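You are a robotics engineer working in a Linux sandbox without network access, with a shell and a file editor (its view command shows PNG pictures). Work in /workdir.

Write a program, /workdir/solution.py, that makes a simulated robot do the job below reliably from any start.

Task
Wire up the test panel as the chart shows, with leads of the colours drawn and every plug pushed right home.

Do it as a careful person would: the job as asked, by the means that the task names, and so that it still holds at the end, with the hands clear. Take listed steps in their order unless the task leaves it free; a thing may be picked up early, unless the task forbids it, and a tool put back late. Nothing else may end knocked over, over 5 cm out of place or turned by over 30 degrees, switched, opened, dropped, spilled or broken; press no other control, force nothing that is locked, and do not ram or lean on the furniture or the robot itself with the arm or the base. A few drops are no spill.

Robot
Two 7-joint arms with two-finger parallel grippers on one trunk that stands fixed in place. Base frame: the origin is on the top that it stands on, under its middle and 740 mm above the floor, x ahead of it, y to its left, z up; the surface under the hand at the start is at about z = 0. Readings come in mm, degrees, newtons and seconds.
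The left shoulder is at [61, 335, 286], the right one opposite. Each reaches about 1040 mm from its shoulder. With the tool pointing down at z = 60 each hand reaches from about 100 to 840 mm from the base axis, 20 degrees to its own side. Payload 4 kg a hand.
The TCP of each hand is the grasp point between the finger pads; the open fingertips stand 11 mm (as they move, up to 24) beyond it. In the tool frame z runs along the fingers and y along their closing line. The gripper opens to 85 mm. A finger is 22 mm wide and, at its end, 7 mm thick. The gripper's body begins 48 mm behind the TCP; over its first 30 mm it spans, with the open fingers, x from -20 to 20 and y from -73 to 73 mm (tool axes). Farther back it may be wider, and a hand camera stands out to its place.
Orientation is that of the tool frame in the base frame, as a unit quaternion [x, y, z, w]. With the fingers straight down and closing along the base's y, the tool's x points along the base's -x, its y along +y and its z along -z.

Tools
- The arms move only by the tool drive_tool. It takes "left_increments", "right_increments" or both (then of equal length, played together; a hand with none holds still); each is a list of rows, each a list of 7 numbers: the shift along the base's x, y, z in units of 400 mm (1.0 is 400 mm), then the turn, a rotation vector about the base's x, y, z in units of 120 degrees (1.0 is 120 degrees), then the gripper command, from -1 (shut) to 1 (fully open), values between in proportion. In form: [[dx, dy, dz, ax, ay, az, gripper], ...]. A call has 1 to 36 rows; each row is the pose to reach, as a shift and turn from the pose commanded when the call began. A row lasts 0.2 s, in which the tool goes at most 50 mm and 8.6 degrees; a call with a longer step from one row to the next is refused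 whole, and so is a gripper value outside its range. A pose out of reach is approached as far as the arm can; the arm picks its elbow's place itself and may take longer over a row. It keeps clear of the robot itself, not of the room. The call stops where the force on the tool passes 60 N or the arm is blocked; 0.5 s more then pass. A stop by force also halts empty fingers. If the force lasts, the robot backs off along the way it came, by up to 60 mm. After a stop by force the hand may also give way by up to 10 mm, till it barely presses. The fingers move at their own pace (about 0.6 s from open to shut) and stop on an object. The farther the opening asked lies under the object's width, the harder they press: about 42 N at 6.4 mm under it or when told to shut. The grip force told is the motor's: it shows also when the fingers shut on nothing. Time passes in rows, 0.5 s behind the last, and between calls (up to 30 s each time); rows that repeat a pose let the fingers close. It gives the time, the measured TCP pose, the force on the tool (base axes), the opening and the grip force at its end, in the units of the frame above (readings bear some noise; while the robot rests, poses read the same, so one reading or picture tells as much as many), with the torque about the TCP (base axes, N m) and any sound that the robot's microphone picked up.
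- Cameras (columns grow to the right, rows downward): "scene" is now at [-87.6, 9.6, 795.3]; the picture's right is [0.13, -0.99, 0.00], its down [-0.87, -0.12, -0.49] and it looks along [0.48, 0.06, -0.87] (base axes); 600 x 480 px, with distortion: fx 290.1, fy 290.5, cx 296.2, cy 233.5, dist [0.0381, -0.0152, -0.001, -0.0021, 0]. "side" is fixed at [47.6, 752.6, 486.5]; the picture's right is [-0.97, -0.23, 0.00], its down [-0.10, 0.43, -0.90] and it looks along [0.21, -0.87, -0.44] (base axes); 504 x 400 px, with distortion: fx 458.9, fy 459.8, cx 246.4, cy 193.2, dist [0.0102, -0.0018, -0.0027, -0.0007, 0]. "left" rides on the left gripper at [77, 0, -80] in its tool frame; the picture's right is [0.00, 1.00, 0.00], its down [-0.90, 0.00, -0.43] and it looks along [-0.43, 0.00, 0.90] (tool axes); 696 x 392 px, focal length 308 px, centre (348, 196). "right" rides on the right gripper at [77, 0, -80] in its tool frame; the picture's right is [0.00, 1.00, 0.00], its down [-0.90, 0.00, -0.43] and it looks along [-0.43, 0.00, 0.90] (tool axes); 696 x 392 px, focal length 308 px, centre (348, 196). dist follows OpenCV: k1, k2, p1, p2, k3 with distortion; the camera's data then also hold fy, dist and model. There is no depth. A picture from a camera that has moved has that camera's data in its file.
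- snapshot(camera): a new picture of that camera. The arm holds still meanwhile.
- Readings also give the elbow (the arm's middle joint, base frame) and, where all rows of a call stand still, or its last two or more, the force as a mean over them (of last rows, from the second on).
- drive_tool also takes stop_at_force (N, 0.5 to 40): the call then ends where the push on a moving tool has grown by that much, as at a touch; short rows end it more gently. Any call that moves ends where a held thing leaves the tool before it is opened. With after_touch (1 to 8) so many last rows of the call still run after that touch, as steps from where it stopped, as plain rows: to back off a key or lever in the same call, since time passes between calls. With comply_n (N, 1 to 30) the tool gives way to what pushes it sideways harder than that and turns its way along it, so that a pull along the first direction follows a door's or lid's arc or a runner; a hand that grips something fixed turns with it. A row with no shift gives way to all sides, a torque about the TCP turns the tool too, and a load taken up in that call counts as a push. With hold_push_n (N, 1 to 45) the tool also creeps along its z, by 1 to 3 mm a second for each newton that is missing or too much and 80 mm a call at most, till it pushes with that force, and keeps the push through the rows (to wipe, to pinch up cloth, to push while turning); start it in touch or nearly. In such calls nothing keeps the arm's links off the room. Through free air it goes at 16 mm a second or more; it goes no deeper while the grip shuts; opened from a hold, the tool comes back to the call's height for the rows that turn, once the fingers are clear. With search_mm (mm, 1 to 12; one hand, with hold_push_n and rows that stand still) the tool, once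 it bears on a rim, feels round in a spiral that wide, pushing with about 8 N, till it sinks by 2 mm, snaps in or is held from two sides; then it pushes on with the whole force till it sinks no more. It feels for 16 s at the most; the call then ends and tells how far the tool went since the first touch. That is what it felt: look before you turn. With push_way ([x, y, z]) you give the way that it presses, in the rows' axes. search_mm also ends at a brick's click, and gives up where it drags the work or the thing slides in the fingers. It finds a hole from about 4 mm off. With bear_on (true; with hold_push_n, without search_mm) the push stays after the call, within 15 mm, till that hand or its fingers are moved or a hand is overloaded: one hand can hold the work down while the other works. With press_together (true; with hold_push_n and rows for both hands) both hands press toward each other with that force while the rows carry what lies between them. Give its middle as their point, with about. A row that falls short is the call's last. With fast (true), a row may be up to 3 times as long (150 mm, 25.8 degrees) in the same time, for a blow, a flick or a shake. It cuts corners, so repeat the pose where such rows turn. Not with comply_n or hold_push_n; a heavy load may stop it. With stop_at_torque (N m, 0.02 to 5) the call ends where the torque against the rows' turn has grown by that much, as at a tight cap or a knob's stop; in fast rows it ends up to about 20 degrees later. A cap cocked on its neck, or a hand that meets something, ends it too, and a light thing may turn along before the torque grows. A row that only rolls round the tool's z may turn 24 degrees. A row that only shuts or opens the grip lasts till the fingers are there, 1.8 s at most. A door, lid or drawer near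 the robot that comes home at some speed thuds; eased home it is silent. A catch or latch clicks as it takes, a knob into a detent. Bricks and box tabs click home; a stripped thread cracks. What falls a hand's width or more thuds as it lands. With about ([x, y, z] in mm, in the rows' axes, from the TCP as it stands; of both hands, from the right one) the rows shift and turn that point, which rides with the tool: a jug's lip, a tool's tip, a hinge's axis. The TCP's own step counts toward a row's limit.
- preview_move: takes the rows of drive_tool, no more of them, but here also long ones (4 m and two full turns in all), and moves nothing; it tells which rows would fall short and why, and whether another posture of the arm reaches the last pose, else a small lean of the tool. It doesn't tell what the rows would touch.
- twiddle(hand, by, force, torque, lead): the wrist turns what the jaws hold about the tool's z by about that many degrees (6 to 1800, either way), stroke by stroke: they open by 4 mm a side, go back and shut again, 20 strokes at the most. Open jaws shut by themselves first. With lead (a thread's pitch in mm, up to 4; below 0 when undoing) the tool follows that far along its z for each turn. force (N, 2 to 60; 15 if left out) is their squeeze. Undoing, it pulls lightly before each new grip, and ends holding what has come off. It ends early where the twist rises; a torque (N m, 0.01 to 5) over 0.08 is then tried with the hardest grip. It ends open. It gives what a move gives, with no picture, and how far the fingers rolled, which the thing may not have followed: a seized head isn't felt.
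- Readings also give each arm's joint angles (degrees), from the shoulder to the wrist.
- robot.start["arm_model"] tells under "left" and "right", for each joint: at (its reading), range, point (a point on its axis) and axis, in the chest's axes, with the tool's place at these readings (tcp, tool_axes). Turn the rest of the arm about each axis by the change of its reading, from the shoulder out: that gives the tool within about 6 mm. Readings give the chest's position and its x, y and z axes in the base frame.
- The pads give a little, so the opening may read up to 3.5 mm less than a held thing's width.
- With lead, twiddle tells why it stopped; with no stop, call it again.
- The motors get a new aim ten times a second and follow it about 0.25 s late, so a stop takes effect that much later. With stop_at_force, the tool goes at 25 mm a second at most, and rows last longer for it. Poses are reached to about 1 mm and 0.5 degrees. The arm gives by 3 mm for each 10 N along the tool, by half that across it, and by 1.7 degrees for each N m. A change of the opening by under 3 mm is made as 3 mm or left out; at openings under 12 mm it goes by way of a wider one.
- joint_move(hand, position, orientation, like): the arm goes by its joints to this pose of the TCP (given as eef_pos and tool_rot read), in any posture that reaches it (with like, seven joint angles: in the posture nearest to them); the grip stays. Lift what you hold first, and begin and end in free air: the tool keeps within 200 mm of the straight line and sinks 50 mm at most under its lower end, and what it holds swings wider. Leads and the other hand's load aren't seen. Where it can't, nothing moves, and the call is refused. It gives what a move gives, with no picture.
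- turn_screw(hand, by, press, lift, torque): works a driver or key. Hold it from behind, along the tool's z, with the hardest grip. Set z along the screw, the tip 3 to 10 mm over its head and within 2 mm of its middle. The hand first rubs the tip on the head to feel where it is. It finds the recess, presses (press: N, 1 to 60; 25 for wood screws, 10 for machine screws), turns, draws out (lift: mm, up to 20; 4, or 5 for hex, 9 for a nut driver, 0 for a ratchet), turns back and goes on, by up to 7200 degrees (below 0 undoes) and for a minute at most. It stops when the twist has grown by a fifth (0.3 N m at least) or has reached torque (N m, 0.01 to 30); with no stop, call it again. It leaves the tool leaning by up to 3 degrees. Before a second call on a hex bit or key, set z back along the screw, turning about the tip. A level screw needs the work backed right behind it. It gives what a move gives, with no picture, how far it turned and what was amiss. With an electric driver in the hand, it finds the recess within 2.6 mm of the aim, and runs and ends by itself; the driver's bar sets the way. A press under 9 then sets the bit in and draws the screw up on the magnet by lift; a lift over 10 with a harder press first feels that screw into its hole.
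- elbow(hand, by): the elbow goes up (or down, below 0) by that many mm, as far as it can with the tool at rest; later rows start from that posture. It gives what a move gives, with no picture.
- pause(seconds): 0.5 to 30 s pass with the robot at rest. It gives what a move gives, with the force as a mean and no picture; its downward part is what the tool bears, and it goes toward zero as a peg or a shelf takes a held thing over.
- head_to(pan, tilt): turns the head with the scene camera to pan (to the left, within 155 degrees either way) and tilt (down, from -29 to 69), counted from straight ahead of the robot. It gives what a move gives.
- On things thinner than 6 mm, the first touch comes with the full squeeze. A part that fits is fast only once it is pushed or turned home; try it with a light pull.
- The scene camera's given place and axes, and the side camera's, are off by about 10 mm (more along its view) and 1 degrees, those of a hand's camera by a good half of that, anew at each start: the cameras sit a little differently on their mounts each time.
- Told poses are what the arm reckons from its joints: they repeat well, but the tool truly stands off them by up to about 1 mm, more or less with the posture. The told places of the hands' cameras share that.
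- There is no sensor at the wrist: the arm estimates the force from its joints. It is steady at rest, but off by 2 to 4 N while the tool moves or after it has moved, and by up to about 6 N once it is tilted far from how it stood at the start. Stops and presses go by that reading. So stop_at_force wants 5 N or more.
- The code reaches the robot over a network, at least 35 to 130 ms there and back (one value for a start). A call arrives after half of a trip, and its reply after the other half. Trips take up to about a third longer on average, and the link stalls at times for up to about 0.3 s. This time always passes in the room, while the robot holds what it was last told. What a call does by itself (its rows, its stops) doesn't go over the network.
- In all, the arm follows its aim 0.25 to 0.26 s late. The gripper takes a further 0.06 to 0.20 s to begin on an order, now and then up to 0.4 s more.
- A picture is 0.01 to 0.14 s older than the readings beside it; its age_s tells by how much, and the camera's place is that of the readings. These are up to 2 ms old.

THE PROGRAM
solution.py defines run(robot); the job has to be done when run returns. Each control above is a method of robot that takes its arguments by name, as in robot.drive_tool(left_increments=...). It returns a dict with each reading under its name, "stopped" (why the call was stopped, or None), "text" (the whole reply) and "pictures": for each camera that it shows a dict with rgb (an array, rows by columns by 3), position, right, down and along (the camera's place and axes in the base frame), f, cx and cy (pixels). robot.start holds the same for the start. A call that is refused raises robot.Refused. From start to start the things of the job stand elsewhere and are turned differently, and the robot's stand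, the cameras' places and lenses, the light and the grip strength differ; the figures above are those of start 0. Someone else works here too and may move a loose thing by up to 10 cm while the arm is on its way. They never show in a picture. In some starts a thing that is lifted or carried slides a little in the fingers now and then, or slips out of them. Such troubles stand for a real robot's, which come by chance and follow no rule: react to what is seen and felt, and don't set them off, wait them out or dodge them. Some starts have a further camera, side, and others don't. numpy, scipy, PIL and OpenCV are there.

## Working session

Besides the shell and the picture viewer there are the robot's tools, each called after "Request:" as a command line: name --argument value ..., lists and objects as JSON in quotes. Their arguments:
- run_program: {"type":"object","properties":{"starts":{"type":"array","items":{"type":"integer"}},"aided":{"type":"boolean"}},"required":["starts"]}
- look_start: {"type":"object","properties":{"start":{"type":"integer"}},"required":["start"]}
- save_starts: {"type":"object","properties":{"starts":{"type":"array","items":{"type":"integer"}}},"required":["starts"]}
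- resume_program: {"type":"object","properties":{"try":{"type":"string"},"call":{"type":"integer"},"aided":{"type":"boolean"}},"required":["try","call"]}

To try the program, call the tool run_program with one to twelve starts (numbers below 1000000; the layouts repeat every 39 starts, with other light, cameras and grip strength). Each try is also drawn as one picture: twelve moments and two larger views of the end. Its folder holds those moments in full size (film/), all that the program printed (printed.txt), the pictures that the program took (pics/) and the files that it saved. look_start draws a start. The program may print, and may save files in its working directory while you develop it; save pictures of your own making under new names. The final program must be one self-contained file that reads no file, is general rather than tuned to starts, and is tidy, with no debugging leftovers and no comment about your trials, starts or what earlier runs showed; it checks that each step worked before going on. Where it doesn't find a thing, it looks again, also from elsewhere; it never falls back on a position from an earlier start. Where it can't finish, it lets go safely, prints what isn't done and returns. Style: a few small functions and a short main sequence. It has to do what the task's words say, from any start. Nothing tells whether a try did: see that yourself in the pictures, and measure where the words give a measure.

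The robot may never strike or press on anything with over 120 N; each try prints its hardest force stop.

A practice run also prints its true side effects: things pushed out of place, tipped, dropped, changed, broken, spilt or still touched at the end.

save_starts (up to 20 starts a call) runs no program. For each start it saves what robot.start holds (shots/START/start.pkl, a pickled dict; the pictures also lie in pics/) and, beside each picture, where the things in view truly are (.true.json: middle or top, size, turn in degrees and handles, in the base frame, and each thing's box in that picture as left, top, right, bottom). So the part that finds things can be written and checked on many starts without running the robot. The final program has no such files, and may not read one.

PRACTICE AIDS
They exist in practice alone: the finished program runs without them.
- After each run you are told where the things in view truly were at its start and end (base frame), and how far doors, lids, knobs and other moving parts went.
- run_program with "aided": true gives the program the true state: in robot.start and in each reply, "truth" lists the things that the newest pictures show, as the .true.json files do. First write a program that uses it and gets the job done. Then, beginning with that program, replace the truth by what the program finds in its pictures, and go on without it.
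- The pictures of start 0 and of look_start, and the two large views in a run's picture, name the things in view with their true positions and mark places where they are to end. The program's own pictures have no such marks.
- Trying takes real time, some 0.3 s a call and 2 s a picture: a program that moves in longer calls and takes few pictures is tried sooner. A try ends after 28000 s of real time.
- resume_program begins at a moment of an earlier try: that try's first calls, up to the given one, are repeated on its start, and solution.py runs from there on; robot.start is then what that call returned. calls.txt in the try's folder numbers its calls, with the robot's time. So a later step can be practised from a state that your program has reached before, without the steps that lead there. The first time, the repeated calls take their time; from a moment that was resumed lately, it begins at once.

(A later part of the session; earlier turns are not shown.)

View /workdir/v/m.png

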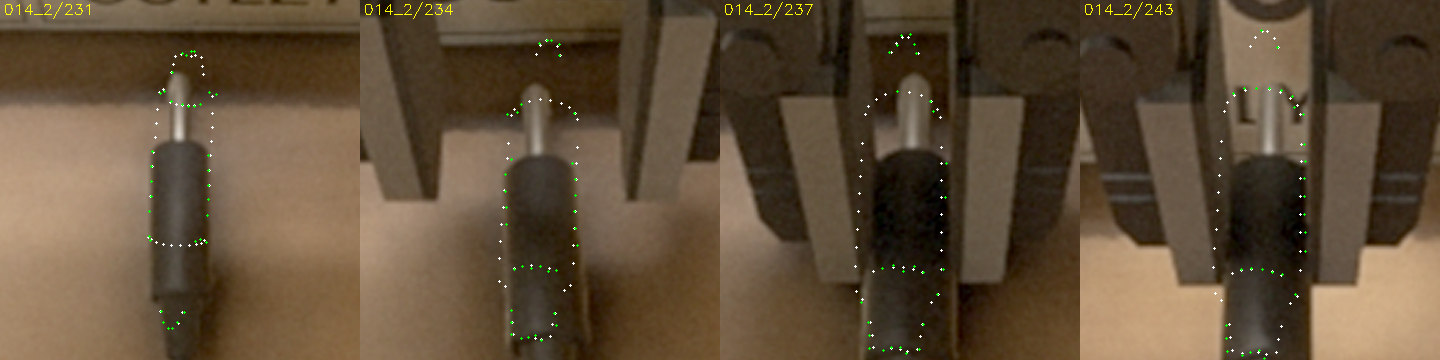

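```bash
cd /workdir && wc -l src/*.py && cat src/a_base.py && cat src/c_plugs.py
```

```text
  236 src/a_base.py
  128 src/b_panel.py
  100 src/c_plugs.py
  129 src/d_bench.py
  263 src/e_handle.py
  204 src/f_task.py
   75 src/z_debug.py
 1135 total
"""Wires the test panel as its chart shows, with the left arm and its hand camera.

A hand pose is [x, y, z, yaw, tilt, roll] of the point between the fingertips; a plug's pose is
[x, y, z, yaw, pitch] of its middle, with the pin ahead. Lengths are mm, angles degrees.
"""
from collections import namedtuple
from functools import cached_property
from itertools import combinations, product

import cv2
import numpy as np
from scipy.interpolate import make_interp_spline
from scipy.optimize import least_squares
from scipy.spatial.transform import Rotation

SHOULDER = np.array([61.0, 335.0, 286.0])
GRIP_DEPTH = 19.5
WRIST_TO_GRIP = 329.0
WRIST_RANGE = (246.0, 730.0)
DOWN = Rotation.from_quat([0, 1, 0, 0])

SOCKET_HEIGHT = 42.0
SOCKET_OFFSETS = np.array([208.0 - 76 * (i // 2) - 36 * (i % 2) for i in range(12)])
PIN_TIP, BARREL_FRONT, BARREL_REAR, TAIL_END = 28.0, 12.0, -18.0, -28.0
PLUG_RADIUS = 5.6
GRIP_ON_PLUG = -6.0
INKS = {"red": (0.8, 0.2, 0.17), "yellow": (0.95, 0.75, 0.2),
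        "blue": (0.18, 0.35, 0.75), "black": (0.17, 0.17, 0.17)}


class Trouble(Exception):
    """A step did not work."""


# ---------------------------------------------------------------- geometry

def unit(vectors):
    return vectors / (np.linalg.norm(vectors, axis=-1, keepdims=True) + 1e-9)


def heading(yaw, pitch=0.0):
    yaw, pitch = np.broadcast_arrays(np.radians(yaw), np.radians(pitch))
    return np.stack([np.cos(yaw) * np.cos(pitch), np.sin(yaw) * np.cos(pitch), np.sin(pitch)], -1)


def bearing(vector):
    return np.degrees(np.arctan2(vector[1], vector[0]))


def wrap(angle, middle=0.0):
    return (angle - middle + 180) % 360 - 180 + middle


def apart(a, b):
    return np.linalg.norm(np.asarray(a)[..., :2] - np.asarray(b)[..., :2], axis=-1)


def ramp(value, low, high):
    return np.clip((value - low) / (high - low), 0, 1)


def square(size):
    return np.ones((size, size), np.uint8)


def pose_at(point, yaw=0.0, tilt=0.0, roll=0.0, z=None):
    return np.array([point[0], point[1], point[2] if z is None else z, yaw, tilt, roll], float)


def turn_of(pose):
    return Rotation.from_euler("ZYX", pose[3:] * [1, -1, 1], degrees=True)


def tool_of(pose):
    """The TCP's position and orientation for a hand pose."""
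    turn = turn_of(pose)
    return pose[:3] + turn.apply([0, 0, GRIP_DEPTH]), turn * DOWN


def along_plug(plug, distance):
    return plug[:3] + np.multiply.outer(distance, heading(plug[3], plug[4]))


def within_reach(pose, may_tilt=True, spare=10):
    """The pose, leant toward or away from the shoulder as little as the arm's length needs."""
    outward = heading(bearing(pose[:3] - SHOULDER) - pose[3])[:2] * [may_tilt, 1]
    for lean in sorted(range(-28, 36), key=abs):
        leant = pose + np.r_[0, 0, 0, 0, lean * outward]
        wrist = pose[:3] + turn_of(leant).apply([0, 0, WRIST_TO_GRIP])
        if WRIST_RANGE[0] + spare < np.linalg.norm(wrist - SHOULDER) < WRIST_RANGE[1] - spare:
            return leant
    return leant


def eased(start, end, speed):
    """The poses, one for each row of 0.2 s, that lead smoothly to the end and stay within reach."""
    way = np.array([start] + [within_reach(pose, spare=0) for pose in np.linspace(start, end, 7)[1:]])
    steps = np.abs(np.diff(way, axis=0))
    rows = 9 * max(np.linalg.norm(steps[:, :3], axis=1).max() / (0.2 * speed), steps[:, 3:].sum(1).max() / 8.4)
    share = np.linspace(0, 1, int(rows) + 2)[1:]
    return make_interp_spline(np.linspace(0, 1, 7), way, k=1)(share ** 2 * (3 - 2 * share))


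def finger_blocks(hand, opening):
    """The corners of each finger's end and of the links behind it."""
    half = opening / 2
    tip = 52.65 - np.sqrt(57.15 ** 2 - (half - 6) ** 2)
    end = [(11, half, tip), (11, half + 8, tip), (11, half + 15, tip + 25), (11, half, tip + 40)]
    links = [(14, half + 4, tip + 38), (16, half + 26, tip + 38), (20, 8, 70), (20, 66, 85)]
    return [hand[:3] + turn_of(hand).apply([(ahead * x, side * y, z) for x, y, z in block for ahead in (-1, 1)])
            for block in (end, links) for side in (-1, 1)]


# ---------------------------------------------------------------- arm and camera

class View:
    """A picture of the hand camera, with the camera's corrected place."""

    def __init__(self, picture, mount, hand, opening):
        self.picture, self.hand, self.opening = picture, hand, opening
        self.rgb = np.asarray(picture["rgb"], np.float32)
        self.remount(mount)

    def remount(self, mount):
        told = np.stack([self.picture[key] for key in ("right", "down", "along")], 1)
        self.mount, self.eye = mount, self.picture["position"] + told @ mount[:3]
        self.axes = told @ Rotation.from_rotvec(mount[3:], degrees=True).as_matrix()

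    def from_hand(self):
        """The same view in the hand's own frame."""
        back = turn_of(self.hand).inv()
        place = {key: back.apply(self.picture[key]) for key in ("right", "down", "along")}
        place["position"] = back.apply(self.picture["position"] - self.hand[:3])
        return View({**self.picture, **place}, self.mount, np.zeros(6), self.opening)

    def pixels(self, points):
        local = (points - self.eye) @ self.axes
        centre = [self.picture["cx"], self.picture["cy"]]
        return self.picture["f"] * local[..., :2] / np.maximum(local[..., 2:], 1.0) + centre

    def on_table(self, point):
        """The place at a lying plug's height that is seen behind the point."""
        return self.eye + (point - self.eye) * (self.eye[2] - PLUG_RADIUS) / (self.eye[2] - point[2])

    def sample(self, image, points, outside=0.0):
        """The image's values at a two-dimensional array of points of the room."""
        return cv2.remap(image, self.pixels(points).astype(np.float32), None, cv2.INTER_LINEAR,
                         borderMode=cv2.BORDER_CONSTANT, borderValue=[outside] * 4)

    def covered_by(self, points):
        mask = np.zeros(self.rgb.shape[:2], np.uint8)
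        cv2.fillConvexPoly(mask, cv2.convexHull(self.pixels(points).round().astype(np.int32)), 1)
        return mask

    @cached_property
    def fingers(self):
        masks = [self.covered_by(block) for block in finger_blocks(self.hand, self.opening)]
        return np.max(masks, 0)

    @cached_property
    def brightness(self):
        return np.log(cv2.GaussianBlur(self.rgb[..., :2].mean(2), (0, 0), 0.6) + 6)

    @cached_property
    def smooth(self):
        return cv2.GaussianBlur(self.rgb, (0, 0), 0.7) + 6

    @cached_property
    def colours(self):
        """For each colour of lead, how surely each pixel has it, judged against the table."""
        levels = np.log(self.smooth)
        tints = -np.diff(levels, axis=2)
        reddish, yellowish = np.moveaxis(tints - np.median(tints[:200:3, ::3], axis=(0, 1)), 2, 0)
        bluish = -reddish - yellowish
        shade = cv2.morphologyEx(levels[..., 0], cv2.MORPH_BLACKHAT, square(45))
        dark = ramp(cv2.morphologyEx(shade, cv2.MORPH_CLOSE, square(13)), 0.3, 0.6)
        grey = ramp(bluish + 0.25 * shade, 0.1, 0.25) * ramp(cv2.dilate(bluish, square(5)), 0.05, 0.17)
        near_blue = ramp(cv2.dilate(bluish, square(7)), 0.85, 1.0)
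        return {"red": ramp(reddish - 0.5 * np.maximum(yellowish, 0), 0.15, 0.45),
                "yellow": ramp(yellowish - 2 * reddish, 0.2, 0.55),
                "blue": ramp(bluish, 0.5, 0.8) * near_blue,
                "black": dark * grey * (1 - near_blue) * (1 - self.fingers)}


class Arm:
    """The left arm: where it was told to be (aim), where it is (at), and its camera's mounting error."""

    def __init__(self, robot):
        self.robot, self.mount, self.opening = robot, np.zeros(6), 85.0
        self.aim = np.zeros(6)
        self.take_reply(robot.start)

    def take_reply(self, reply, aim=None):
        turn = Rotation.from_quat(reply["left_tool_rot"]) * DOWN.inv()
        self.at = np.r_[reply["left_eef_pos"] - turn.apply([0, 0, GRIP_DEPTH]),
                        turn.as_euler("ZYX", degrees=True) * [1, -1, 1]]
        self.at[3] = wrap(self.at[3], -60)
        self.reply, self.width = reply, reply["left_width"]
        self.force = np.array(reply["left_ft_force"], float)
        self.stopped = reply["stopped"] or ("out of reach" if "out of reach" in reply["text"] else None)
        self.aim = self.at.copy() if aim is None or self.stopped else aim

    def go(self, *poses, speed=240.0, opening=None, rest=0, **options):
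        """Eases from pose to pose; tells whether it got through without a stop."""
        self.opening = self.opening if opening is None else opening
        path = [row for start, end in zip((self.aim,) + poses, poses) for row in eased(start, end, speed)]
        path += path[-1:] * rest
        while path:
            far = [i for i, pose in enumerate(path) if abs(pose[3] - self.aim[3]) > 160]
            count = min(far + [36])
            if not self.drive(path[:count], options):
                return False
            path = path[count:]
        return True

    def drive(self, path, options):
        origin, facing = tool_of(self.aim)
        rows = [np.r_[(place - origin) / 400, (turn * facing.inv()).as_rotvec(degrees=True) / 120,
                      self.opening / 42.5 - 1].tolist() for place, turn in map(tool_of, path)]
        self.take_reply(self.robot.drive_tool(left_increments=rows, **options), path[-1])
        return not self.stopped or not self.reply["stopped"] and np.abs(self.at - path[-1]).max() < 5

    def settle(self, pose, tolerance):
        """Goes to a pose near by in free air and takes out what is left of the error."""
        for _ in range(3):
            if np.abs(self.at - pose).max() > tolerance:
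                self.aim = self.at.copy()
                self.go(pose, speed=60, rest=1)

    def grip(self, opening):
        self.go(self.aim, opening=opening, rest=2)

    def look(self):
        return View(self.robot.snapshot(camera="left")["pictures"]["left"], self.mount, self.at, self.width)


# ---------------------------------------------------------------- plugs in pictures

FAINT, CLEAR = 0.33, 0.6


def plug_scores(view, colour, middles, yaw):
    """How much the picture looks like a level plug at each of the places, from 0 to 1."""
    axis = heading(yaw)
    sides = unit(np.cross(axis, middles - view.eye))[:, None]

    def share(alongs, acrosses):
        along, across = np.array(list(product(alongs, acrosses))).T[..., None]
        return view.sample(view.colours[colour], middles[:, None] + along * axis + across * sides).mean(1)

    barrel, flanks = share(range(-17, 12, 4), (-4, 0, 4)), share(range(-15, 12, 6), (-8.5, 8.5))
    cord, neck = share((-22, -27, -32, -37, -42), (0,)), share((-24, -28), (-5.5, 5.5))
    ahead = (share((17, 21, 25), (-4, 4)) + share((20, 32, 36), (0,))) / 2
    return barrel ** 2 * (1 - 0.8 * flanks) * (1 - 0.7 * ahead) * (0.5 + 0.5 * cord) * (1 - 0.3 * neck)


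def spot_plugs(view, colour, centre, radius):
    """The rough pose and the score of each plug of one colour that lies on the table round a place."""
    span = np.arange(-radius, radius, 1.5)
    grid = np.stack(np.broadcast_arrays(centre[0] + span[:, None], centre[1] + span, PLUG_RADIUS), -1)
    top = view.sample(view.colours[colour], grid)
    middles = grid[(cv2.blur(top, (5, 5)) > 0.65) & (cv2.blur(top, (25, 25)) < 0.7)][:30000]
    if not len(middles):
        return []
    yaws = np.arange(-180, 180, 6.0)
    scores = np.array([plug_scores(view, colour, middles, yaw) for yaw in yaws])
    best, plugs = scores.max(0), []
    while best.max() > FAINT:
        index = best.argmax()
        plug = np.r_[middles[index], yaws[scores[:, index].argmax()], 0]
        plugs.append((plug, best[index]))
        for part in along_plug(plug, range(-24, 19, 6)):
            best[apart(middles, part) < 8] = 0
    return plugs


def outline_strokes():
    """Short strokes along a plug's edges, as (along, across, bulge) at both ends, and the part that each is of."""
    def arc(along, radius, angles):
        return [(along, radius * np.cos(angle), radius * np.sin(angle)) for angle in np.radians(angles)]

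    lines = [("side", [(along, 2.5 + 0.13 * (along - TAIL_END), 0) for along in np.linspace(-27.5, -22, 4)]),
             ("side", arc(-17.5, 5.5, [-45, -25, -5])),
             ("side", [(along, 5.5, 0) for along in np.linspace(-16, 8, 9)]),
             ("rim", arc(BARREL_REAR, 5.0, [45, 60, 75, 90])),
             ("rim", arc(TAIL_END, 2.4, [40, 65, 90])),
             ("front", arc(11.3, 5.45, range(0, 91, 18))),
             ("pin", [(24, 2, 0), (26.2, 2, 0), (PIN_TIP, 0.8, 0), (PIN_TIP, 0, 0.6)])]
    parts, half = zip(*[(part, line[i:i + 2]) for part, line in lines for i in range(len(line) - 1)])
    return np.concatenate([half, np.array(half)[:, ::-1] * [1, -1, 1]]), np.array(parts * 2)


STROKES, STROKE_PARTS = outline_strokes()


def outline(view, plug):
    """The pixels of the plug's outline and the way outward at each."""
    axis, sight = heading(plug[3], plug[4]), plug[:3] - view.eye
    side = unit(np.cross(axis, sight))
    ends = view.pixels(plug[:3] + STROKES @ [axis, side, np.cross(axis, side) * np.sign(sight @ axis)])
    return ends.mean(1), unit(ends[:, 1] - ends[:, 0]) @ [[0, -1], [1, 0]]


def edges_near(view, colour, plug, leeway):
    """The picture's edges within leeway pixels of the outline: their pixels, normals and sureness."""
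    pixels, normals = outline(view, plug)
    steps = np.arange(-leeway, leeway + 0.01, 0.1)

    def across(image, shift):
        places = pixels[:, None] + (steps + shift)[:, None] * normals[:, None]
        return cv2.remap(image, places.astype(np.float32), None, cv2.INTER_CUBIC, borderValue=[1] * 4)

    inner, outer = across(view.smooth, -0.8), across(view.smooth, 0.8)
    contrast = np.linalg.norm(outer - inner, axis=2) / inner.mean((1, 2))[:, None]
    fading = np.clip(across(view.colours[colour], -2) - across(view.colours[colour], 2.5), 0.1, 1)
    fading[np.isin(STROKE_PARTS, ("pin", "rim"))] = 1
    strength = contrast * fading * (1 - 0.5 * (steps / leeway) ** 2)
    sureness = ramp(strength.max(1), 0.03, 0.15) * (across(view.fingers, 1).max(1) == 0)
    return pixels + steps[strength.argmax(1), None] * normals, normals, sureness


def fit_plug(view, colour, guess, slack, hidden=()):
    """The pose near the guess whose outline fits the picture best, and the share of the outline that fits."""
    def gaps(values):
        pose, swelling = values[:5], values[5] * (STROKE_PARTS != "rim")
        return ((outline(view, pose)[0] - pixels) * normals).sum(1) + swelling

    shown = ~np.isin(STROKE_PARTS, hidden)
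    values = start = np.r_[guess, 0]
    for leeway in (7, 4, 2.5, 1.5):
        pixels, normals, sureness = edges_near(view, colour, values[:5], leeway)
        values = least_squares(lambda trial: np.r_[0.7 * (np.arcsinh(3 * gaps(trial)) * sureness)[shown],
                                                   (trial - start) / [*slack, 0.7]], values).x
    return values[:5], np.mean((sureness * (abs(gaps(values)) < 1.1))[shown])
```

```bash
cd /workdir && cat src/e_handle.py
```

```text
# ---------------------------------------------------------------- handling plugs

HANG_HEIGHT, TOUCH_HEIGHT, HANG_BEHIND = 350.0, 285.0, 100.0
STAND_OFF, HOME_GAP = 14.0, 2.0
Grasp = namedtuple("Grasp", "cost pose opening true")
Held = namedtuple("Held", "colour plug true")


def grasp_on(bench, plug, twist=0, tilt=0):
    """A grasp on a lying plug's barrel; it is true if the plug can be put into a socket from it."""
    pose = within_reach(pose_at(along_plug(plug, GRIP_ON_PLUG), wrap(plug[3] + twist, -80), tilt), False, spare=4)
    skew, roll = abs(wrap(2 * twist)) / 2, abs(pose[5])
    strain = abs(within_reach(pose, spare=4) - pose).max() + max(abs(pose[3] + 80) - 150, 0) + max(roll - 13, 0) / 4
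    opening, true = max(24 - roll, 18) + 0.5 * skew, twist == 0 and abs(tilt) <= 8
    dip = np.sin(np.radians([abs(tilt), roll])) @ [11, opening / 2 + 7]
    pose[:3] += turn_of(pose).apply([0, 0, max(dip - 0.5, 1.2)])
    cost = (1.5 * abs(tilt) + roll) * (1 + 0.05 * skew) + 0.4 * skew + 0.1 * abs(twist) + 25 * (not true)
    return Grasp(cost + 40 * strain + 15 * max(5 - bench.clearance(pose, opening), 0), pose, opening, true)


def best_grasp(bench, plug):
    plain = grasp_on(bench, plug)
    twists = [flip + skew for flip in (0, 180) for skew in (0, -20, 20, -40, 40)]
    others = (grasp_on(bench, plug, *way) for way in product(twists, (0, 4, -4, 8, -8, 15, -15, 22, -22, 30)))
    return plain if plain.cost == 0 else min(others, key=lambda grasp: grasp.cost)


def effort(survey, colour, plug):
    """How awkward a plug is to pick up, counting the leads round it and the failures at its place."""
    room = apart(survey.clutter(colour, plug), along_plug(plug, GRIP_ON_PLUG)).min(initial=22)
    return best_grasp(survey.bench, plug).cost + 3 * (22 - room) + 80 * survey.bench.failed(plug)


def roomiest(bench, plugs, wish, clutter, room):
    """Of the poses that a plug might be laid in, one near the wish that is clear of leads and easy to get at."""
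    def cost(plug):
        nearest = apart(clutter[:, None], along_plug(plug, [-40, -15, 10, 28])).min(initial=room)
        grasp = min((grasp_on(bench, plug, tilt=tilt) for tilt in (0, 8)), key=lambda option: option.cost)
        tight = max(room - 15 - bench.clearance(grasp.pose, grasp.opening), 0)
        return 0.2 * apart(plug, wish) + 1.5 * (room - nearest) + 2 * grasp.cost + tight

    return min(plugs, key=cost)


def cord_behind(bench, view, colour, plug):
    """How plainly a cord leads away over the table from the plug's tail, from 0 to 1."""
    rays = along_plug(plug, TAIL_END) + heading(plug[3] + np.r_[130:231:2])[:, None] * np.r_[6:34:2][:, None]
    return (view.sample(view.colours[colour], rays) * bench.open_table(view, rays)).mean(1).max()


def look_closely(bench, colour, rough):
    """The exact pose of the plug that lies about there."""
    for _ in range(3):
        view = bench.look_from(pose_at(rough, best_grasp(bench, rough).pose[3], z=70), 50.0)
        plugs = [plug for plug, _ in spot_plugs(view, colour, rough, 60) if apart(plug, rough) < 28]
        if not plugs:
            break
        found = min(plugs, key=lambda plug: apart(plug, rough))
        turned = np.r_[along_plug(found, -6), found[3] + 180, 0]
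        fits = [fit_plug(view, colour, guess, (8, 8, 0.7, 15, 2)) for guess in (found, turned)]
        plug, quality = max(fits, key=lambda fit: fit[1] + 0.4 * cord_behind(bench, view, colour, fit[0]))
        if quality > 0.55 and abs(wrap(plug[3] - rough[3])) < 40:
            return plug
        rough = plug
    raise Trouble(f"no {colour} plug lies where one seemed to be")


def pick_up(bench, colour, rough):
    """Takes the plug by its barrel and finds how it sits in the hand."""
    arm = bench.arm
    bench.failures.append(rough)
    plug = look_closely(bench, colour, rough)
    plug[2] = max(plug[2], PLUG_RADIUS)
    grasp = best_grasp(bench, plug)
    if bench.clearance(grasp.pose, grasp.opening) < -1.5:
        raise Trouble(f"the hand cannot get at a {colour} plug")
    bench.travel(grasp.pose + [0, 0, 20, 0, 0, 0], grasp.opening, floor=50)
    seen, quality = fit_plug(arm.look(), colour, plug, (4, 4, 0.5, 8, 3))
    if quality < 0.4 or apart(seen, plug) > 4:
        raise Trouble(f"the {colour} plug has moved")
    if not arm.go(grasp.pose, speed=40, stop_at_force=12):
        arm.go(arm.at + [0, 0, 1.5, 0, 0, 0])
    arm.grip(0)
    if not 10 < arm.width < 13 or arm.at[2] > grasp.pose[2] + 3.5:
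        raise Trouble(f"the fingers did not close on the {colour} plug")
    bench.failures.pop()
    back = turn_of(arm.at).inv()
    ahead, _, up = back.apply(seen[:3] - arm.at[:3])
    backward = abs(wrap(plug[3] - arm.at[3])) > 90
    held = Held(colour, np.r_[ahead, 0, up, 180 * backward, arm.at[4] if backward else -arm.at[4]], grasp.true)
    return in_hand(arm.look(), held, (3, 1, 0.25, 0.5, 2)) if grasp.true else held


def in_hand(view, held, slack):
    """The held plug as the picture shows it between the fingers."""
    plug, quality = fit_plug(view.from_hand(), held.colour, held.plug, slack)
    return held._replace(plug=plug) if quality > 0.2 else held._replace(true=False)


def pose_holding(held, plug):
    """The hand's pose that puts the held plug level at a place, with reach to spare for a push."""
    pose = pose_at(plug, plug[3], -held.plug[4] * np.cos(np.radians(held.plug[3])))
    for push in (35, 0):
        pose[3] = wrap(pose[3] + plug[3] - bearing(turn_of(pose).apply(heading(*held.plug[3:]))), -80)
        pose[:3] = along_plug(plug, push) - turn_of(pose).apply(held.plug[:3])
        pose = within_reach(pose, may_tilt=False)
    pose[:3] = plug[:3] - turn_of(pose).apply(held.plug[:3])
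    return pose


def carry(arm, *poses, speed=160.0, **options):
    if not arm.go(*map(within_reach, poses), speed=speed, rest=3, **options) or arm.width < 6:
        raise Trouble(f"a plug was not brought to its place: {arm.stopped}")


def trail_lead(bench, landing, yaw, toward):
    """Gently lifts the held lead off the table, stands its free plug on the landing and draws the cord out."""
    arm, way_x = bench.arm, max(bench.panel.origin[0] - 60, 260)
    backward = 180 * (abs(toward[3] - bench.panel.yaw) > 90)
    over = landing + HANG_BEHIND * heading(yaw)
    carry(arm, pose_at(arm.aim, *arm.aim[3:], z=150), pose_at([way_x, arm.aim[1], HANG_HEIGHT], -backward),
          stop_at_force=15)
    carry(arm, pose_at([way_x, over[1], HANG_HEIGHT], -backward), pose_at(over, yaw - backward, z=HANG_HEIGHT))
    carry(arm, pose_at(over, yaw - backward, z=TOUCH_HEIGHT),
          pose_at(toward, (yaw - backward + toward[3]) / 2, z=150), speed=110)


def lay_down(bench, held, plug):
    arm, pose = bench.arm, pose_holding(held, plug)
    bench.travel(pose + [0, 0, 14, 0, 0, 0], speed=140)
    arm.go(pose + [0, 0, 1, 0, 0, 0], speed=40, stop_at_force=10)
    arm.grip(24)


# ---------------------------------------------------------------- plugging in

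def plug_before(panel, socket, gap):
    """The pose of a plug in line with the socket, its barrel that far from the panel."""
    return np.r_[panel.point(-BARREL_FRONT - gap, SOCKET_OFFSETS[socket], SOCKET_HEIGHT), panel.yaw, 0]


def socket_shift(view, panel, socket):
    """How far from their known places the socket and those near it show in this view."""
    seen = {index: pixel for index, pixel in sight_sockets(view, panel, 3.5).items() if abs(index - socket) <= 3}
    shifts = []
    for index, pixel in seen.items():
        there, left, up = view.pixels(panel.socket(index) + np.vstack([np.zeros(3), panel.axes.T[1:]]))
        shifts.append(panel.axes[:, 1:] @ np.linalg.solve(np.c_[left - there, up - there], pixel - there))
    return np.median(shifts, 0) if shifts else np.zeros(3)


def push_home(arm, way):
    """Pushes on until the plug snaps in or the push is hard; tells whether it snapped."""
    snapped = False
    for _ in range(12):
        moved = arm.go(arm.aim + np.r_[3.5 * way, 0, 0, 0], speed=20)
        if snapped or not moved or -arm.force @ way > 45:
            break
        snapped = "snap" in arm.reply["text"]
    snapped = snapped or "snap" in arm.reply["text"]
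    arm.go(arm.aim + np.r_[((arm.at - arm.aim)[:3] @ way + 1) * way, 0, 0, 0], speed=40)
    arm.grip(24)
    return snapped


def enter_socket(bench, held, socket):
    """Feels the held plug's pin into the socket; gives whether it is in, and how the plug now sits."""
    arm, panel = bench.arm, bench.panel
    target, way = plug_before(panel, socket, PIN_TIP - BARREL_FRONT + STAND_OFF), heading(panel.yaw)
    bench.travel(pose_holding(held, target), speed=140)
    view = arm.look()
    held = after_slip(view, held)
    if not held.true or abs(held.plug[4]) > 14:
        return False, held
    start = pose_holding(held, target + np.r_[socket_shift(view, panel, socket) + [0, 0, 0.3], 0, 0])
    arm.settle(start + np.r_[(STAND_OFF - 6) * way, 0, 0, 0], 0.8)
    arm.go(arm.aim + np.r_[14 * way, 0, 0, 0], speed=15, stop_at_force=10)
    if arm.width > 6 and (arm.at - start)[:3] @ way < STAND_OFF + 4.5:
        arm.go(arm.aim, hold_push_n=10, search_mm=7, push_way=way.tolist())
    if arm.width > 6 and (arm.at - start)[:3] @ way >= STAND_OFF + 4.5:
        return True, held
    arm.go(start, speed=60, rest=1)
    return False, after_slip(arm.look(), held)


def after_slip(view, held):
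    """The held plug, with its new pose if it has slid in the fingers."""
    if view.opening < 6:
        raise Trouble(f"the {held.colour} plug slipped out of the fingers")
    now = in_hand(view, held, (0.4, 1, 3, 0.5, 6))
    slid = np.abs(now.plug - held.plug) > [1.5, 1.5, 2.5, 2, 4.5]
    return now if slid.any() or not now.true else held


def seat_gap(bench, colour, socket):
    """How far the plug in the socket stands out of its seat; None if the picture does not tell."""
    panel = bench.panel
    view = bench.look_from(panel.pose(-42, SOCKET_OFFSETS[socket], 66), 36.0)
    places = np.array([plug_before(panel, socket, gap) for gap in range(-2, 16)])
    scores = plug_scores(view, colour, places[:, :3], panel.yaw)
    plug, quality = fit_plug(view, colour, places[scores.argmax()], (4, 1, 0.1, 1, 0.2), ("front", "pin"))
    return -BARREL_FRONT - panel.local(plug[:3])[0] if quality > 0.5 and scores.max() > 0.2 else None


def grip_seated(bench, colour, socket, gap=0.0):
    """Takes hold of the plug that stands in a socket; None if the fingers find none."""
    arm, held = bench.arm, Held(colour, np.r_[8.0, 0, -1, 0, 0], True)
    pose = pose_holding(held, plug_before(bench.panel, socket, gap))
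    bench.travel(pose + [0, 0, 22, 0, 0, 0], 24, floor=65)
    arm.go(pose, speed=40, stop_at_force=10)
    arm.grip(0)
    if arm.width > 9:
        return held
    arm.grip(24)
    return None


def seat_plug(bench, colour, socket, snapped=True):
    """Looks at the plug in the socket and pushes it again until it is home; gives the gap left, None for no plug."""
    for _ in range(3):
        gap = seat_gap(bench, colour, socket)
        if snapped and gap is not None and gap < HOME_GAP:
            break
        if not grip_seated(bench, colour, socket, gap or 0.0):
            return None
        push_home(bench.arm, heading(bench.panel.yaw))
        snapped = True
    return gap or 0.0


def pull_out(bench, socket):
    """Draws a plug straight out of its socket, and keeps hold of it."""
    arm, way = bench.arm, heading(bench.panel.yaw)
    held = grip_seated(bench, bench.seated[socket], socket)
    if held:
        carry(arm, arm.aim - np.r_[45 * way, 0, 0, 0], speed=15)
    del bench.seated[socket]
    if not held:
        raise Trouble(f"socket {socket + 1} has lost its plug")
    return in_hand(arm.look(), held, (3, 1, 0.25, 0.5, 2))


def plug_in(bench, held, socket, clutter):
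    """Puts the held plug into the socket; one that sits badly in the fingers is laid down and taken anew."""
    panel, offset = bench.panel, SOCKET_OFFSETS[socket]
    for _ in range(4):
        if held.true:
            entered, held = enter_socket(bench, held, socket)
            if entered:
                break
        spots = [np.r_[panel.point(x, offset + y, PLUG_RADIUS), panel.yaw, 0]
                 for x, y in product(range(-170, -50, 16), range(-96, 33, 8))]
        spot = roomiest(bench, spots, panel.point(-75, offset, 0), clutter, 22)
        lay_down(bench, held, spot)
        held = pick_up(bench, held.colour, spot)
    else:
        raise Trouble(f"the {held.colour} plug does not go into socket {socket + 1}")
    snapped = push_home(bench.arm, heading(panel.yaw))
    if seat_plug(bench, held.colour, socket, snapped) is None and not snapped:
        raise Trouble(f"the {held.colour} plug does not stay in socket {socket + 1}")
    bench.seated[socket] = held.colour
```

```bash
cd /workdir && cat src/d_bench.py && cat src/f_task.py
```

```text
# ---------------------------------------------------------------- the bench

PANEL_BLOCKS = [((0, -232, 0), (80, 232, 72)), ((16, -215, 0), (65, 215, 125)), ((95, -295, 0), (330, 295, 275))]
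WALL_BLOCK = ((-600, -900, 0), (600, -480, 900))
ROBOT_BLOCKS = [((-60, -35, 0), (100, 35, 78)), ((-120, -25, 0), (22, 25, 900)),
                ((8, 282, 0), (114, 388, 340)), ((-10, -405, 0), (140, -265, 900))]


def hand_points(opening):
    """Points all over the hand and its camera, from the grip point (ahead, left, up)."""
    half, heights = opening / 2, np.r_[-4:100:8, 100:260:16]
    wide = np.interp(heights, [-4, 20, 36, 44, 85, 120, 140], [half + 7, half + 12, half + 14, half + 27, 66, 66, 46])
    ahead = np.interp(heights, [28, 36, 68, 92, 100], [11, 14, 20, 20, 42])
    behind = np.interp(heights, [28, 36, 68, 76, 140, 210, 225], [11, 14, 20, 102, 102, 85, 46])
    return np.concatenate([np.c_[share * (ahead + behind) - behind, side * wide, heights]
                           for share, side in product(np.linspace(0, 1, 4), np.linspace(-1, 1, 7))
                           if share > 0.5 or abs(side) < 0.7])


def distance_to(blocks, points):
    low, high = np.array(blocks, float).transpose(1, 0, 2)[:, :, None]
    beyond = np.maximum(low - points, points - high)
    return (np.linalg.norm(np.maximum(beyond, 0), axis=2) + np.minimum(beyond.max(2), 0)).min()


class Bench:
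    """The arm among the things on the table; knows the filled sockets and where a grasp came to nothing."""

    def __init__(self, arm, panel):
        self.arm, self.panel, self.seated, self.failures = arm, panel, {}, []

    def failed(self, plug):
        return sum(apart(plug, place) < 15 for place in self.failures)

    def clearance(self, pose, opening):
        points = pose[:3] + turn_of(pose).apply(hand_points(opening))
        plugs = [((-32, y - 5, 34), (0, y + 5, 48)) for y in SOCKET_OFFSETS[list(self.seated)]]
        return min(distance_to(PANEL_BLOCKS + [WALL_BLOCK] + plugs, self.panel.local(points)),
                   distance_to(ROBOT_BLOCKS, points))

    def above(self, pose, opening):
        """The lowest pose in reach, at or over the given one, in which the hand stands free."""
        poses = [within_reach(pose + [0, 0, rise, 0, 0, 0]) for rise in range(0, 130, 10)]
        return max(poses, key=lambda raised: min(self.clearance(raised, opening), 8))

    def travel(self, goal, opening=None, floor=70, speed=240.0):
        """Goes up as far as needed, across and down."""
        arm = self.arm
        width = max(arm.width, opening or 0)

        def route(height):
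            return [within_reach(pose_at(pose, *pose[3:], z=max(pose[2], height))) for pose in (arm.aim, goal)]

        def room(height):
            return min(10, *(self.clearance(pose, width) for pose in np.linspace(*route(height), 16)))

        up, over = route(max(range(floor, floor + 130, 20), key=room))
        risen = up[2] < arm.aim[2] + 6 or arm.go(up, speed=speed)
        if not (risen and arm.go(over, opening=opening, speed=speed) and arm.go(goal, speed=0.6 * speed, rest=1)):
            raise Trouble(f"the arm did not get through: {arm.stopped}")
        arm.settle(goal, 2.5)

    def look_from(self, pose, opening=85.0):
        self.travel(self.above(pose, opening), opening)
        return self.arm.look()

    def overview(self, x, y, height=270, yaw=0.0):
        """A picture from high over a place in the panel's frame."""
        place = self.panel.point(x, y, height) + 20 * heading(yaw)
        return self.look_from(pose_at([max(place[0], 215 if place[1] > -215 else 240), *place[1:]], yaw, -15))

    def open_table(self, view, points):
        """Whether the view shows table at the points: no panel, chart, robot or finger."""
        corners = [self.panel.point(*np.transpose(list(product(*zip(*block))))) for block in PANEL_BLOCKS[:2]]
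        hidden = np.max([view.covered_by(block) for block in corners] + [view.fingers], 0)
        x, y, _ = np.moveaxis(self.panel.local(points), -1, 0)
        table = (y > -490) & (y < 530) & (x < np.where(y > 300, 290, 110)) & (points[..., 0] > 40)
        return table & (view.sample(hidden, points, 1) == 0)


class Survey:
    """What the views so far show of the leads: sightings of loose plugs, and a map of each colour."""

    def __init__(self, bench):
        self.bench, self.sightings = bench, {colour: [] for colour in INKS}
        self.grid = bench.panel.point(np.arange(-400.0, 300, 2)[:, None], np.arange(-500.0, 700, 2), PLUG_RADIUS)
        self.maps = {colour: np.zeros(self.grid.shape[:2], np.uint8) for colour in INKS}

    def add(self, *station):
        """Takes in the view from a station; black counts for less in the shadow at the panel's foot."""
        bench, view = self.bench, self.bench.overview(*station)
        table = bench.open_table(view, self.grid)
        seated = [view.on_table(bench.panel.point(-15, SOCKET_OFFSETS[index], SOCKET_HEIGHT)) for index in bench.seated]
        for colour in INKS:
            self.maps[colour] |= table & (view.sample(view.colours[colour], self.grid) > 0.5)
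            for plug, score in spot_plugs(view, colour, view.hand, 450):
                x, y, _ = bench.panel.local(plug[:3])
                shadow = colour == "black" and x > -25 and abs(y) < 260
                if bench.open_table(view, plug[None, None, :3]).all() and all(apart(plug, at) > 13 for at in seated):
                    self.sightings[colour].append((plug, score - 0.35 * shadow))
        return self

    def plugs(self, colour, least=CLEAR):
        """The loose plugs of a colour; each failure to pick one up makes it less sure."""
        return [plug for plug, score in self.sightings[colour] if score - 0.12 * self.bench.failed(plug) > least]

    def search(self, colour, stations, wanted=lambda plug: True):
        """Looks from one station after another until wanted plugs show clearly; else gives the likeliest."""
        for station in stations:
            if not any(map(wanted, self.plugs(colour))):
                self.add(*station)
        for least in np.arange(CLEAR, 0.15, -0.1):
            if plugs := list(filter(wanted, self.plugs(colour, least))):
                return plugs
        raise Trouble(f"no loose {colour} plug is to be found")

    def lead_at(self, colour, place):
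        """Where on the map the lead lies that passes nearest to a place."""
        _, pieces = cv2.connectedComponents(cv2.dilate(self.maps[colour], square(7)))
        nearest = np.where(pieces > 0, apart(self.grid, place), np.inf).argmin()
        return (pieces > 0) & (pieces == pieces.flat[nearest])

    def clutter(self, colour, plug):
        """Points on all leads but the one with this plug."""
        others = [found & ~self.lead_at(colour, plug) if other == colour else found
                  for other, found in self.maps.items()]
        return self.grid[np.any(others, 0)][::3]


# ---------------------------------------------------------------- the job

RIGHT_ARM_UP = [45, 4, -20, 8, 0, 10, 140]
LEFT_ARM_READY = [0, 25, -70, 80, -160, -90, -70]
PARKING_FROM = 385
CORD_CURL = 45
ALL_OVER = [(70, PARKING_FROM + 30, 300)] + [(-90, y, 190) for y in (-300, -100, 100, 300, 480)]


def swing(robot, hand, place, turn, joints):
    """A move by the joints; it is asked for again if no way is found."""
    for tries_left in reversed(range(8)):
        try:
            return robot.joint_move(hand=hand, position=place.tolist(), orientation=turn.as_quat().tolist(),
                                    like=joints)
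        except robot.Refused:
            if not tries_left:
                raise


def stow_right_arm(robot):
    """Stands the right arm straight up, out of the left one's way."""
    model = robot.start["arm_model"]["right"]
    place, turn = np.array(model["tcp"]), Rotation.from_matrix(np.transpose(model["tool_axes"]))
    for axis, point, was, angle in reversed(list(zip(model["axis"], model["point"], model["at"], RIGHT_ARM_UP))):
        joint = Rotation.from_rotvec(np.multiply(axis, angle - was), degrees=True)
        place, turn = joint.apply(place - point) + point, joint * turn
    swing(robot, "right", place + robot.start["chest position"], turn, RIGHT_ARM_UP)


def take_posture(arm):
    """Brings the left arm into the posture in which its wrist has most room to turn."""
    ready = pose_at([290, 60, 370])
    arm.go(within_reach(pose_at(arm.aim, *arm.aim[3:], z=max(arm.aim[2], 320))))
    arm.go(ready)
    arm.take_reply(swing(arm.robot, "left", *tool_of(ready), LEFT_ARM_READY))


def find_panel(arm):
    """Finds the panel, then measures it and the camera's mounting error from close by."""
    for x, y, yaw in [(270, 0, 0), (230, -100, 0), (230, 100, 0), (300, -150, -15), (300, 150, 15)]:
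        arm.go(pose_at([x, y, 225], yaw, 25), rest=1)
        views = [arm.look()]
        if panel := spot_panel(views[0]):
            break
    else:
        raise Trouble("the panel is not to be seen")
    bench = Bench(arm, panel)
    for stations in ([(-70, 100, 150, -25, 15), (-70, -100, 150, 25, 15)],
                     [(-65, -140, 70, 0, 0), (-60, -40, 60, -25, 0), (-60, 0, 70, 0, 25), (-65, 90, 60, 25, 0)]):
        views += [bench.look_from(bench.panel.pose(*station)) for station in stations]
        bench.panel, arm.mount = adjust(views, bench.panel, arm.mount, 12)
    bench.panel, arm.mount = adjust(views, bench.panel, arm.mount, 3)
    return bench


def read_chart(bench):
    for x, y, z, tilt in [(-10, 0, 300, 40), (-10, 70, 320, 45), (-10, -70, 320, 45), (-70, 0, 280, 50)]:
        if links := chart_links(bench.look_from(bench.panel.pose(x, y, z, tilt=tilt))):
            return links
    raise Trouble("the chart cannot be read")


def park(bench, survey, colour, plug):
    """Lays a lead that is in the way on the free table beside the panel."""
    def room(lane):
        free = apart(clutter[:, None], lane).min(0, initial=65)
        return free.mean() + free[:7].min() + free[-7:].min() - 0.2 * lane[0, 1]

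    panel = bench.panel
    clutter = survey.add(40, PARKING_FROM, 300).clutter(colour, plug)
    lane = max((panel.point(np.arange(-40, 230, 10), PARKING_FROM + y, 0) for y in range(0, 91, 10)), key=room)
    spot = np.r_[lane[-4, :2], PLUG_RADIUS, panel.yaw, 0]
    held = pick_up(bench, colour, plug)
    trail_lead(bench, lane[0], panel.yaw, pose_holding(held, spot))
    lay_down(bench, held, spot)


def clear_span(bench, first, second, colour):
    """Parks the loose leads of other colours that the link's cord would cover."""
    left, right = SOCKET_OFFSETS[first] + 30, SOCKET_OFFSETS[second] - 90
    for _ in range(4):
        survey = Survey(bench).add(-120, (left + right) / 2)
        in_way = [(other, plug) for other in INKS if other != colour for plug in survey.plugs(other)
                  if max(right, -190) < bench.panel.local(plug[:3])[1] < left]
        if not in_way:
            break
        other, plug = min(in_way, key=lambda found: found[1][1])
        ends = [end for end in survey.plugs(other) if apart(end, plug) < 100]
        park(bench, survey, other, min(ends, key=lambda end: effort(survey, other, end)))


def choose_lead(survey, colour):
    """The plug to begin a link with: easy to take, well to the left, and rather not one that is parked."""
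    def cost(plug):
        x, y, _ = survey.bench.panel.local(plug[:3])
        return effort(survey, colour, plug) - 0.2 * y + 250 * (y > PARKING_FROM - 30 and x > -40)

    return min(survey.search(colour, ALL_OVER), key=cost)


def choose_landing(bench, socket, clutter):
    """Where the free plug of the lead in this socket had best come to lie, and the cord's bearing to there."""
    panel, offset = bench.panel, SOCKET_OFFSETS[socket]
    before = panel.point(-50, offset, 0)
    spots = [np.r_[place, bearing(place - before) + CORD_CURL, 0]
             for x, y in product(range(-175, -5, 15), range(-185, -50, 15))
             if 110 < apart(place := panel.point(x, offset + y, PLUG_RADIUS), before) < 185]
    landing = roomiest(bench, spots, panel.point(-100, offset - 155, 0), clutter, 45)[:3]
    return landing, wrap(bearing(landing - before), -90)


def plug_first_end(bench, socket, colour):
    """Plugs a lead in, anew if it is in already, with its other plug on free table.

    Gives that plug's likely place, and where plugs of its colour lay before.
    """
    survey, seat = Survey(bench).add(-120, SOCKET_OFFSETS[socket] - 90), plug_before(bench.panel, socket, 30)
    plug = seat if socket in bench.seated else choose_lead(survey, colour)
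    clutter = survey.clutter(colour, plug)
    landing, outward = choose_landing(bench, socket, clutter)
    held = pull_out(bench, socket) if socket in bench.seated else pick_up(bench, colour, plug)
    trail_lead(bench, landing + 50 * heading(outward), min(outward + 180, 50), pose_holding(held, seat))
    plug_in(bench, held, socket, clutter)
    return landing, survey.plugs(colour, 0)


def plug_second_end(bench, first, socket, landing, earlier):
    """Plugs in the free end of the lead that hangs from the first socket."""
    def doubt(plug):
        lead = survey.grid[survey.lead_at(colour, bench.panel.point(-50, SOCKET_OFFSETS[first], 0))]
        unmoved = any(apart(plug, other) < 10 and abs(wrap(plug[3] - other[3])) < 25 for other in earlier)
        return apart(plug, landing) + 150 * (apart(lead, plug).min(initial=99) > 10) + 200 * unmoved

    survey, colour, (x, y, _) = Survey(bench), bench.seated[first], bench.panel.local(landing[:3])
    stations = [(-120, y + 50, 230), (x, y, 150, -30), (-90, SOCKET_OFFSETS[first], 150, 20), (-200, y, 270)]
    plug = min(survey.search(colour, stations, lambda end: doubt(end) < 350), key=doubt)
    plug_in(bench, pick_up(bench, colour, plug), socket, survey.clutter(colour, plug))


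def let_go(bench):
    """Sets down whatever is in the fingers and lifts the hand clear."""
    arm = bench.arm
    if arm.opening == 0 and arm.width > 2 and arm.at[2] > 20:
        _, y, _ = bench.panel.local(arm.at[:3])
        bench.travel(bench.above(bench.panel.pose(-90, y, 16), 24), speed=140)
    arm.grip(max(arm.opening, 24))
    arm.go(within_reach(pose_at(arm.aim, *arm.aim[3:], z=max(arm.aim[2], 160))), speed=120)


def persist(step, bench, *details):
    """Does a step; after trouble lets go and begins it anew. Gives its result, or None if it never works."""
    for _ in range(4):
        try:
            return step(bench, *details)
        except Trouble as trouble:
            print(f"Trying again: {trouble}.")
            let_go(bench)
            take_posture(bench.arm)
    return None


def wire(bench, first, second, colour):
    """Does what is still missing of a link; a lead whose free plug is not to be had is laid out anew."""
    if second in bench.seated:
        first, second = second, first
    if first not in bench.seated:
        persist(clear_span, bench, first, second, colour)
    for _ in range(3):
        if second not in bench.seated and (hints := persist(plug_first_end, bench, first, colour)):
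            persist(plug_second_end, bench, first, second, *hints)


def inspect(bench):
    """Looks at each plug in the panel once more; gives the sockets whose plug is home."""
    gaps = {socket: seat_plug(bench, bench.seated[socket], socket) for socket in sorted(bench.seated, reverse=True)}
    bench.seated = {socket: colour for socket, colour in bench.seated.items() if gaps[socket] is not None}
    return {socket for socket in bench.seated if gaps[socket] < HOME_GAP}


def wire_all(bench, links):
    """Wires the links and checks them, in a few rounds; gives those that are not done."""
    for _ in range(3):
        for link in links:
            wire(bench, *link)
        home = persist(inspect, bench) or set()
        undone = [link for link in links if not home.issuperset(link[:2])]
        if not undone:
            break
    return undone


def run(robot):
    arm = Arm(robot)
    try:
        stow_right_arm(robot)
        take_posture(arm)
        bench = find_panel(arm)
        for first, second, colour in wire_all(bench, read_chart(bench)):
            print(f"Not done: the {colour} lead from socket {first + 1} to socket {second + 1}.")
    except (Trouble, robot.Refused) as trouble:
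        print(f"Not done: the wiring is unfinished; {trouble}.")
    arm.grip(max(arm.opening, 24))
    arm.go(within_reach(pose_at(arm.aim, *arm.aim[3:], z=max(arm.aim[2], 300))))
```

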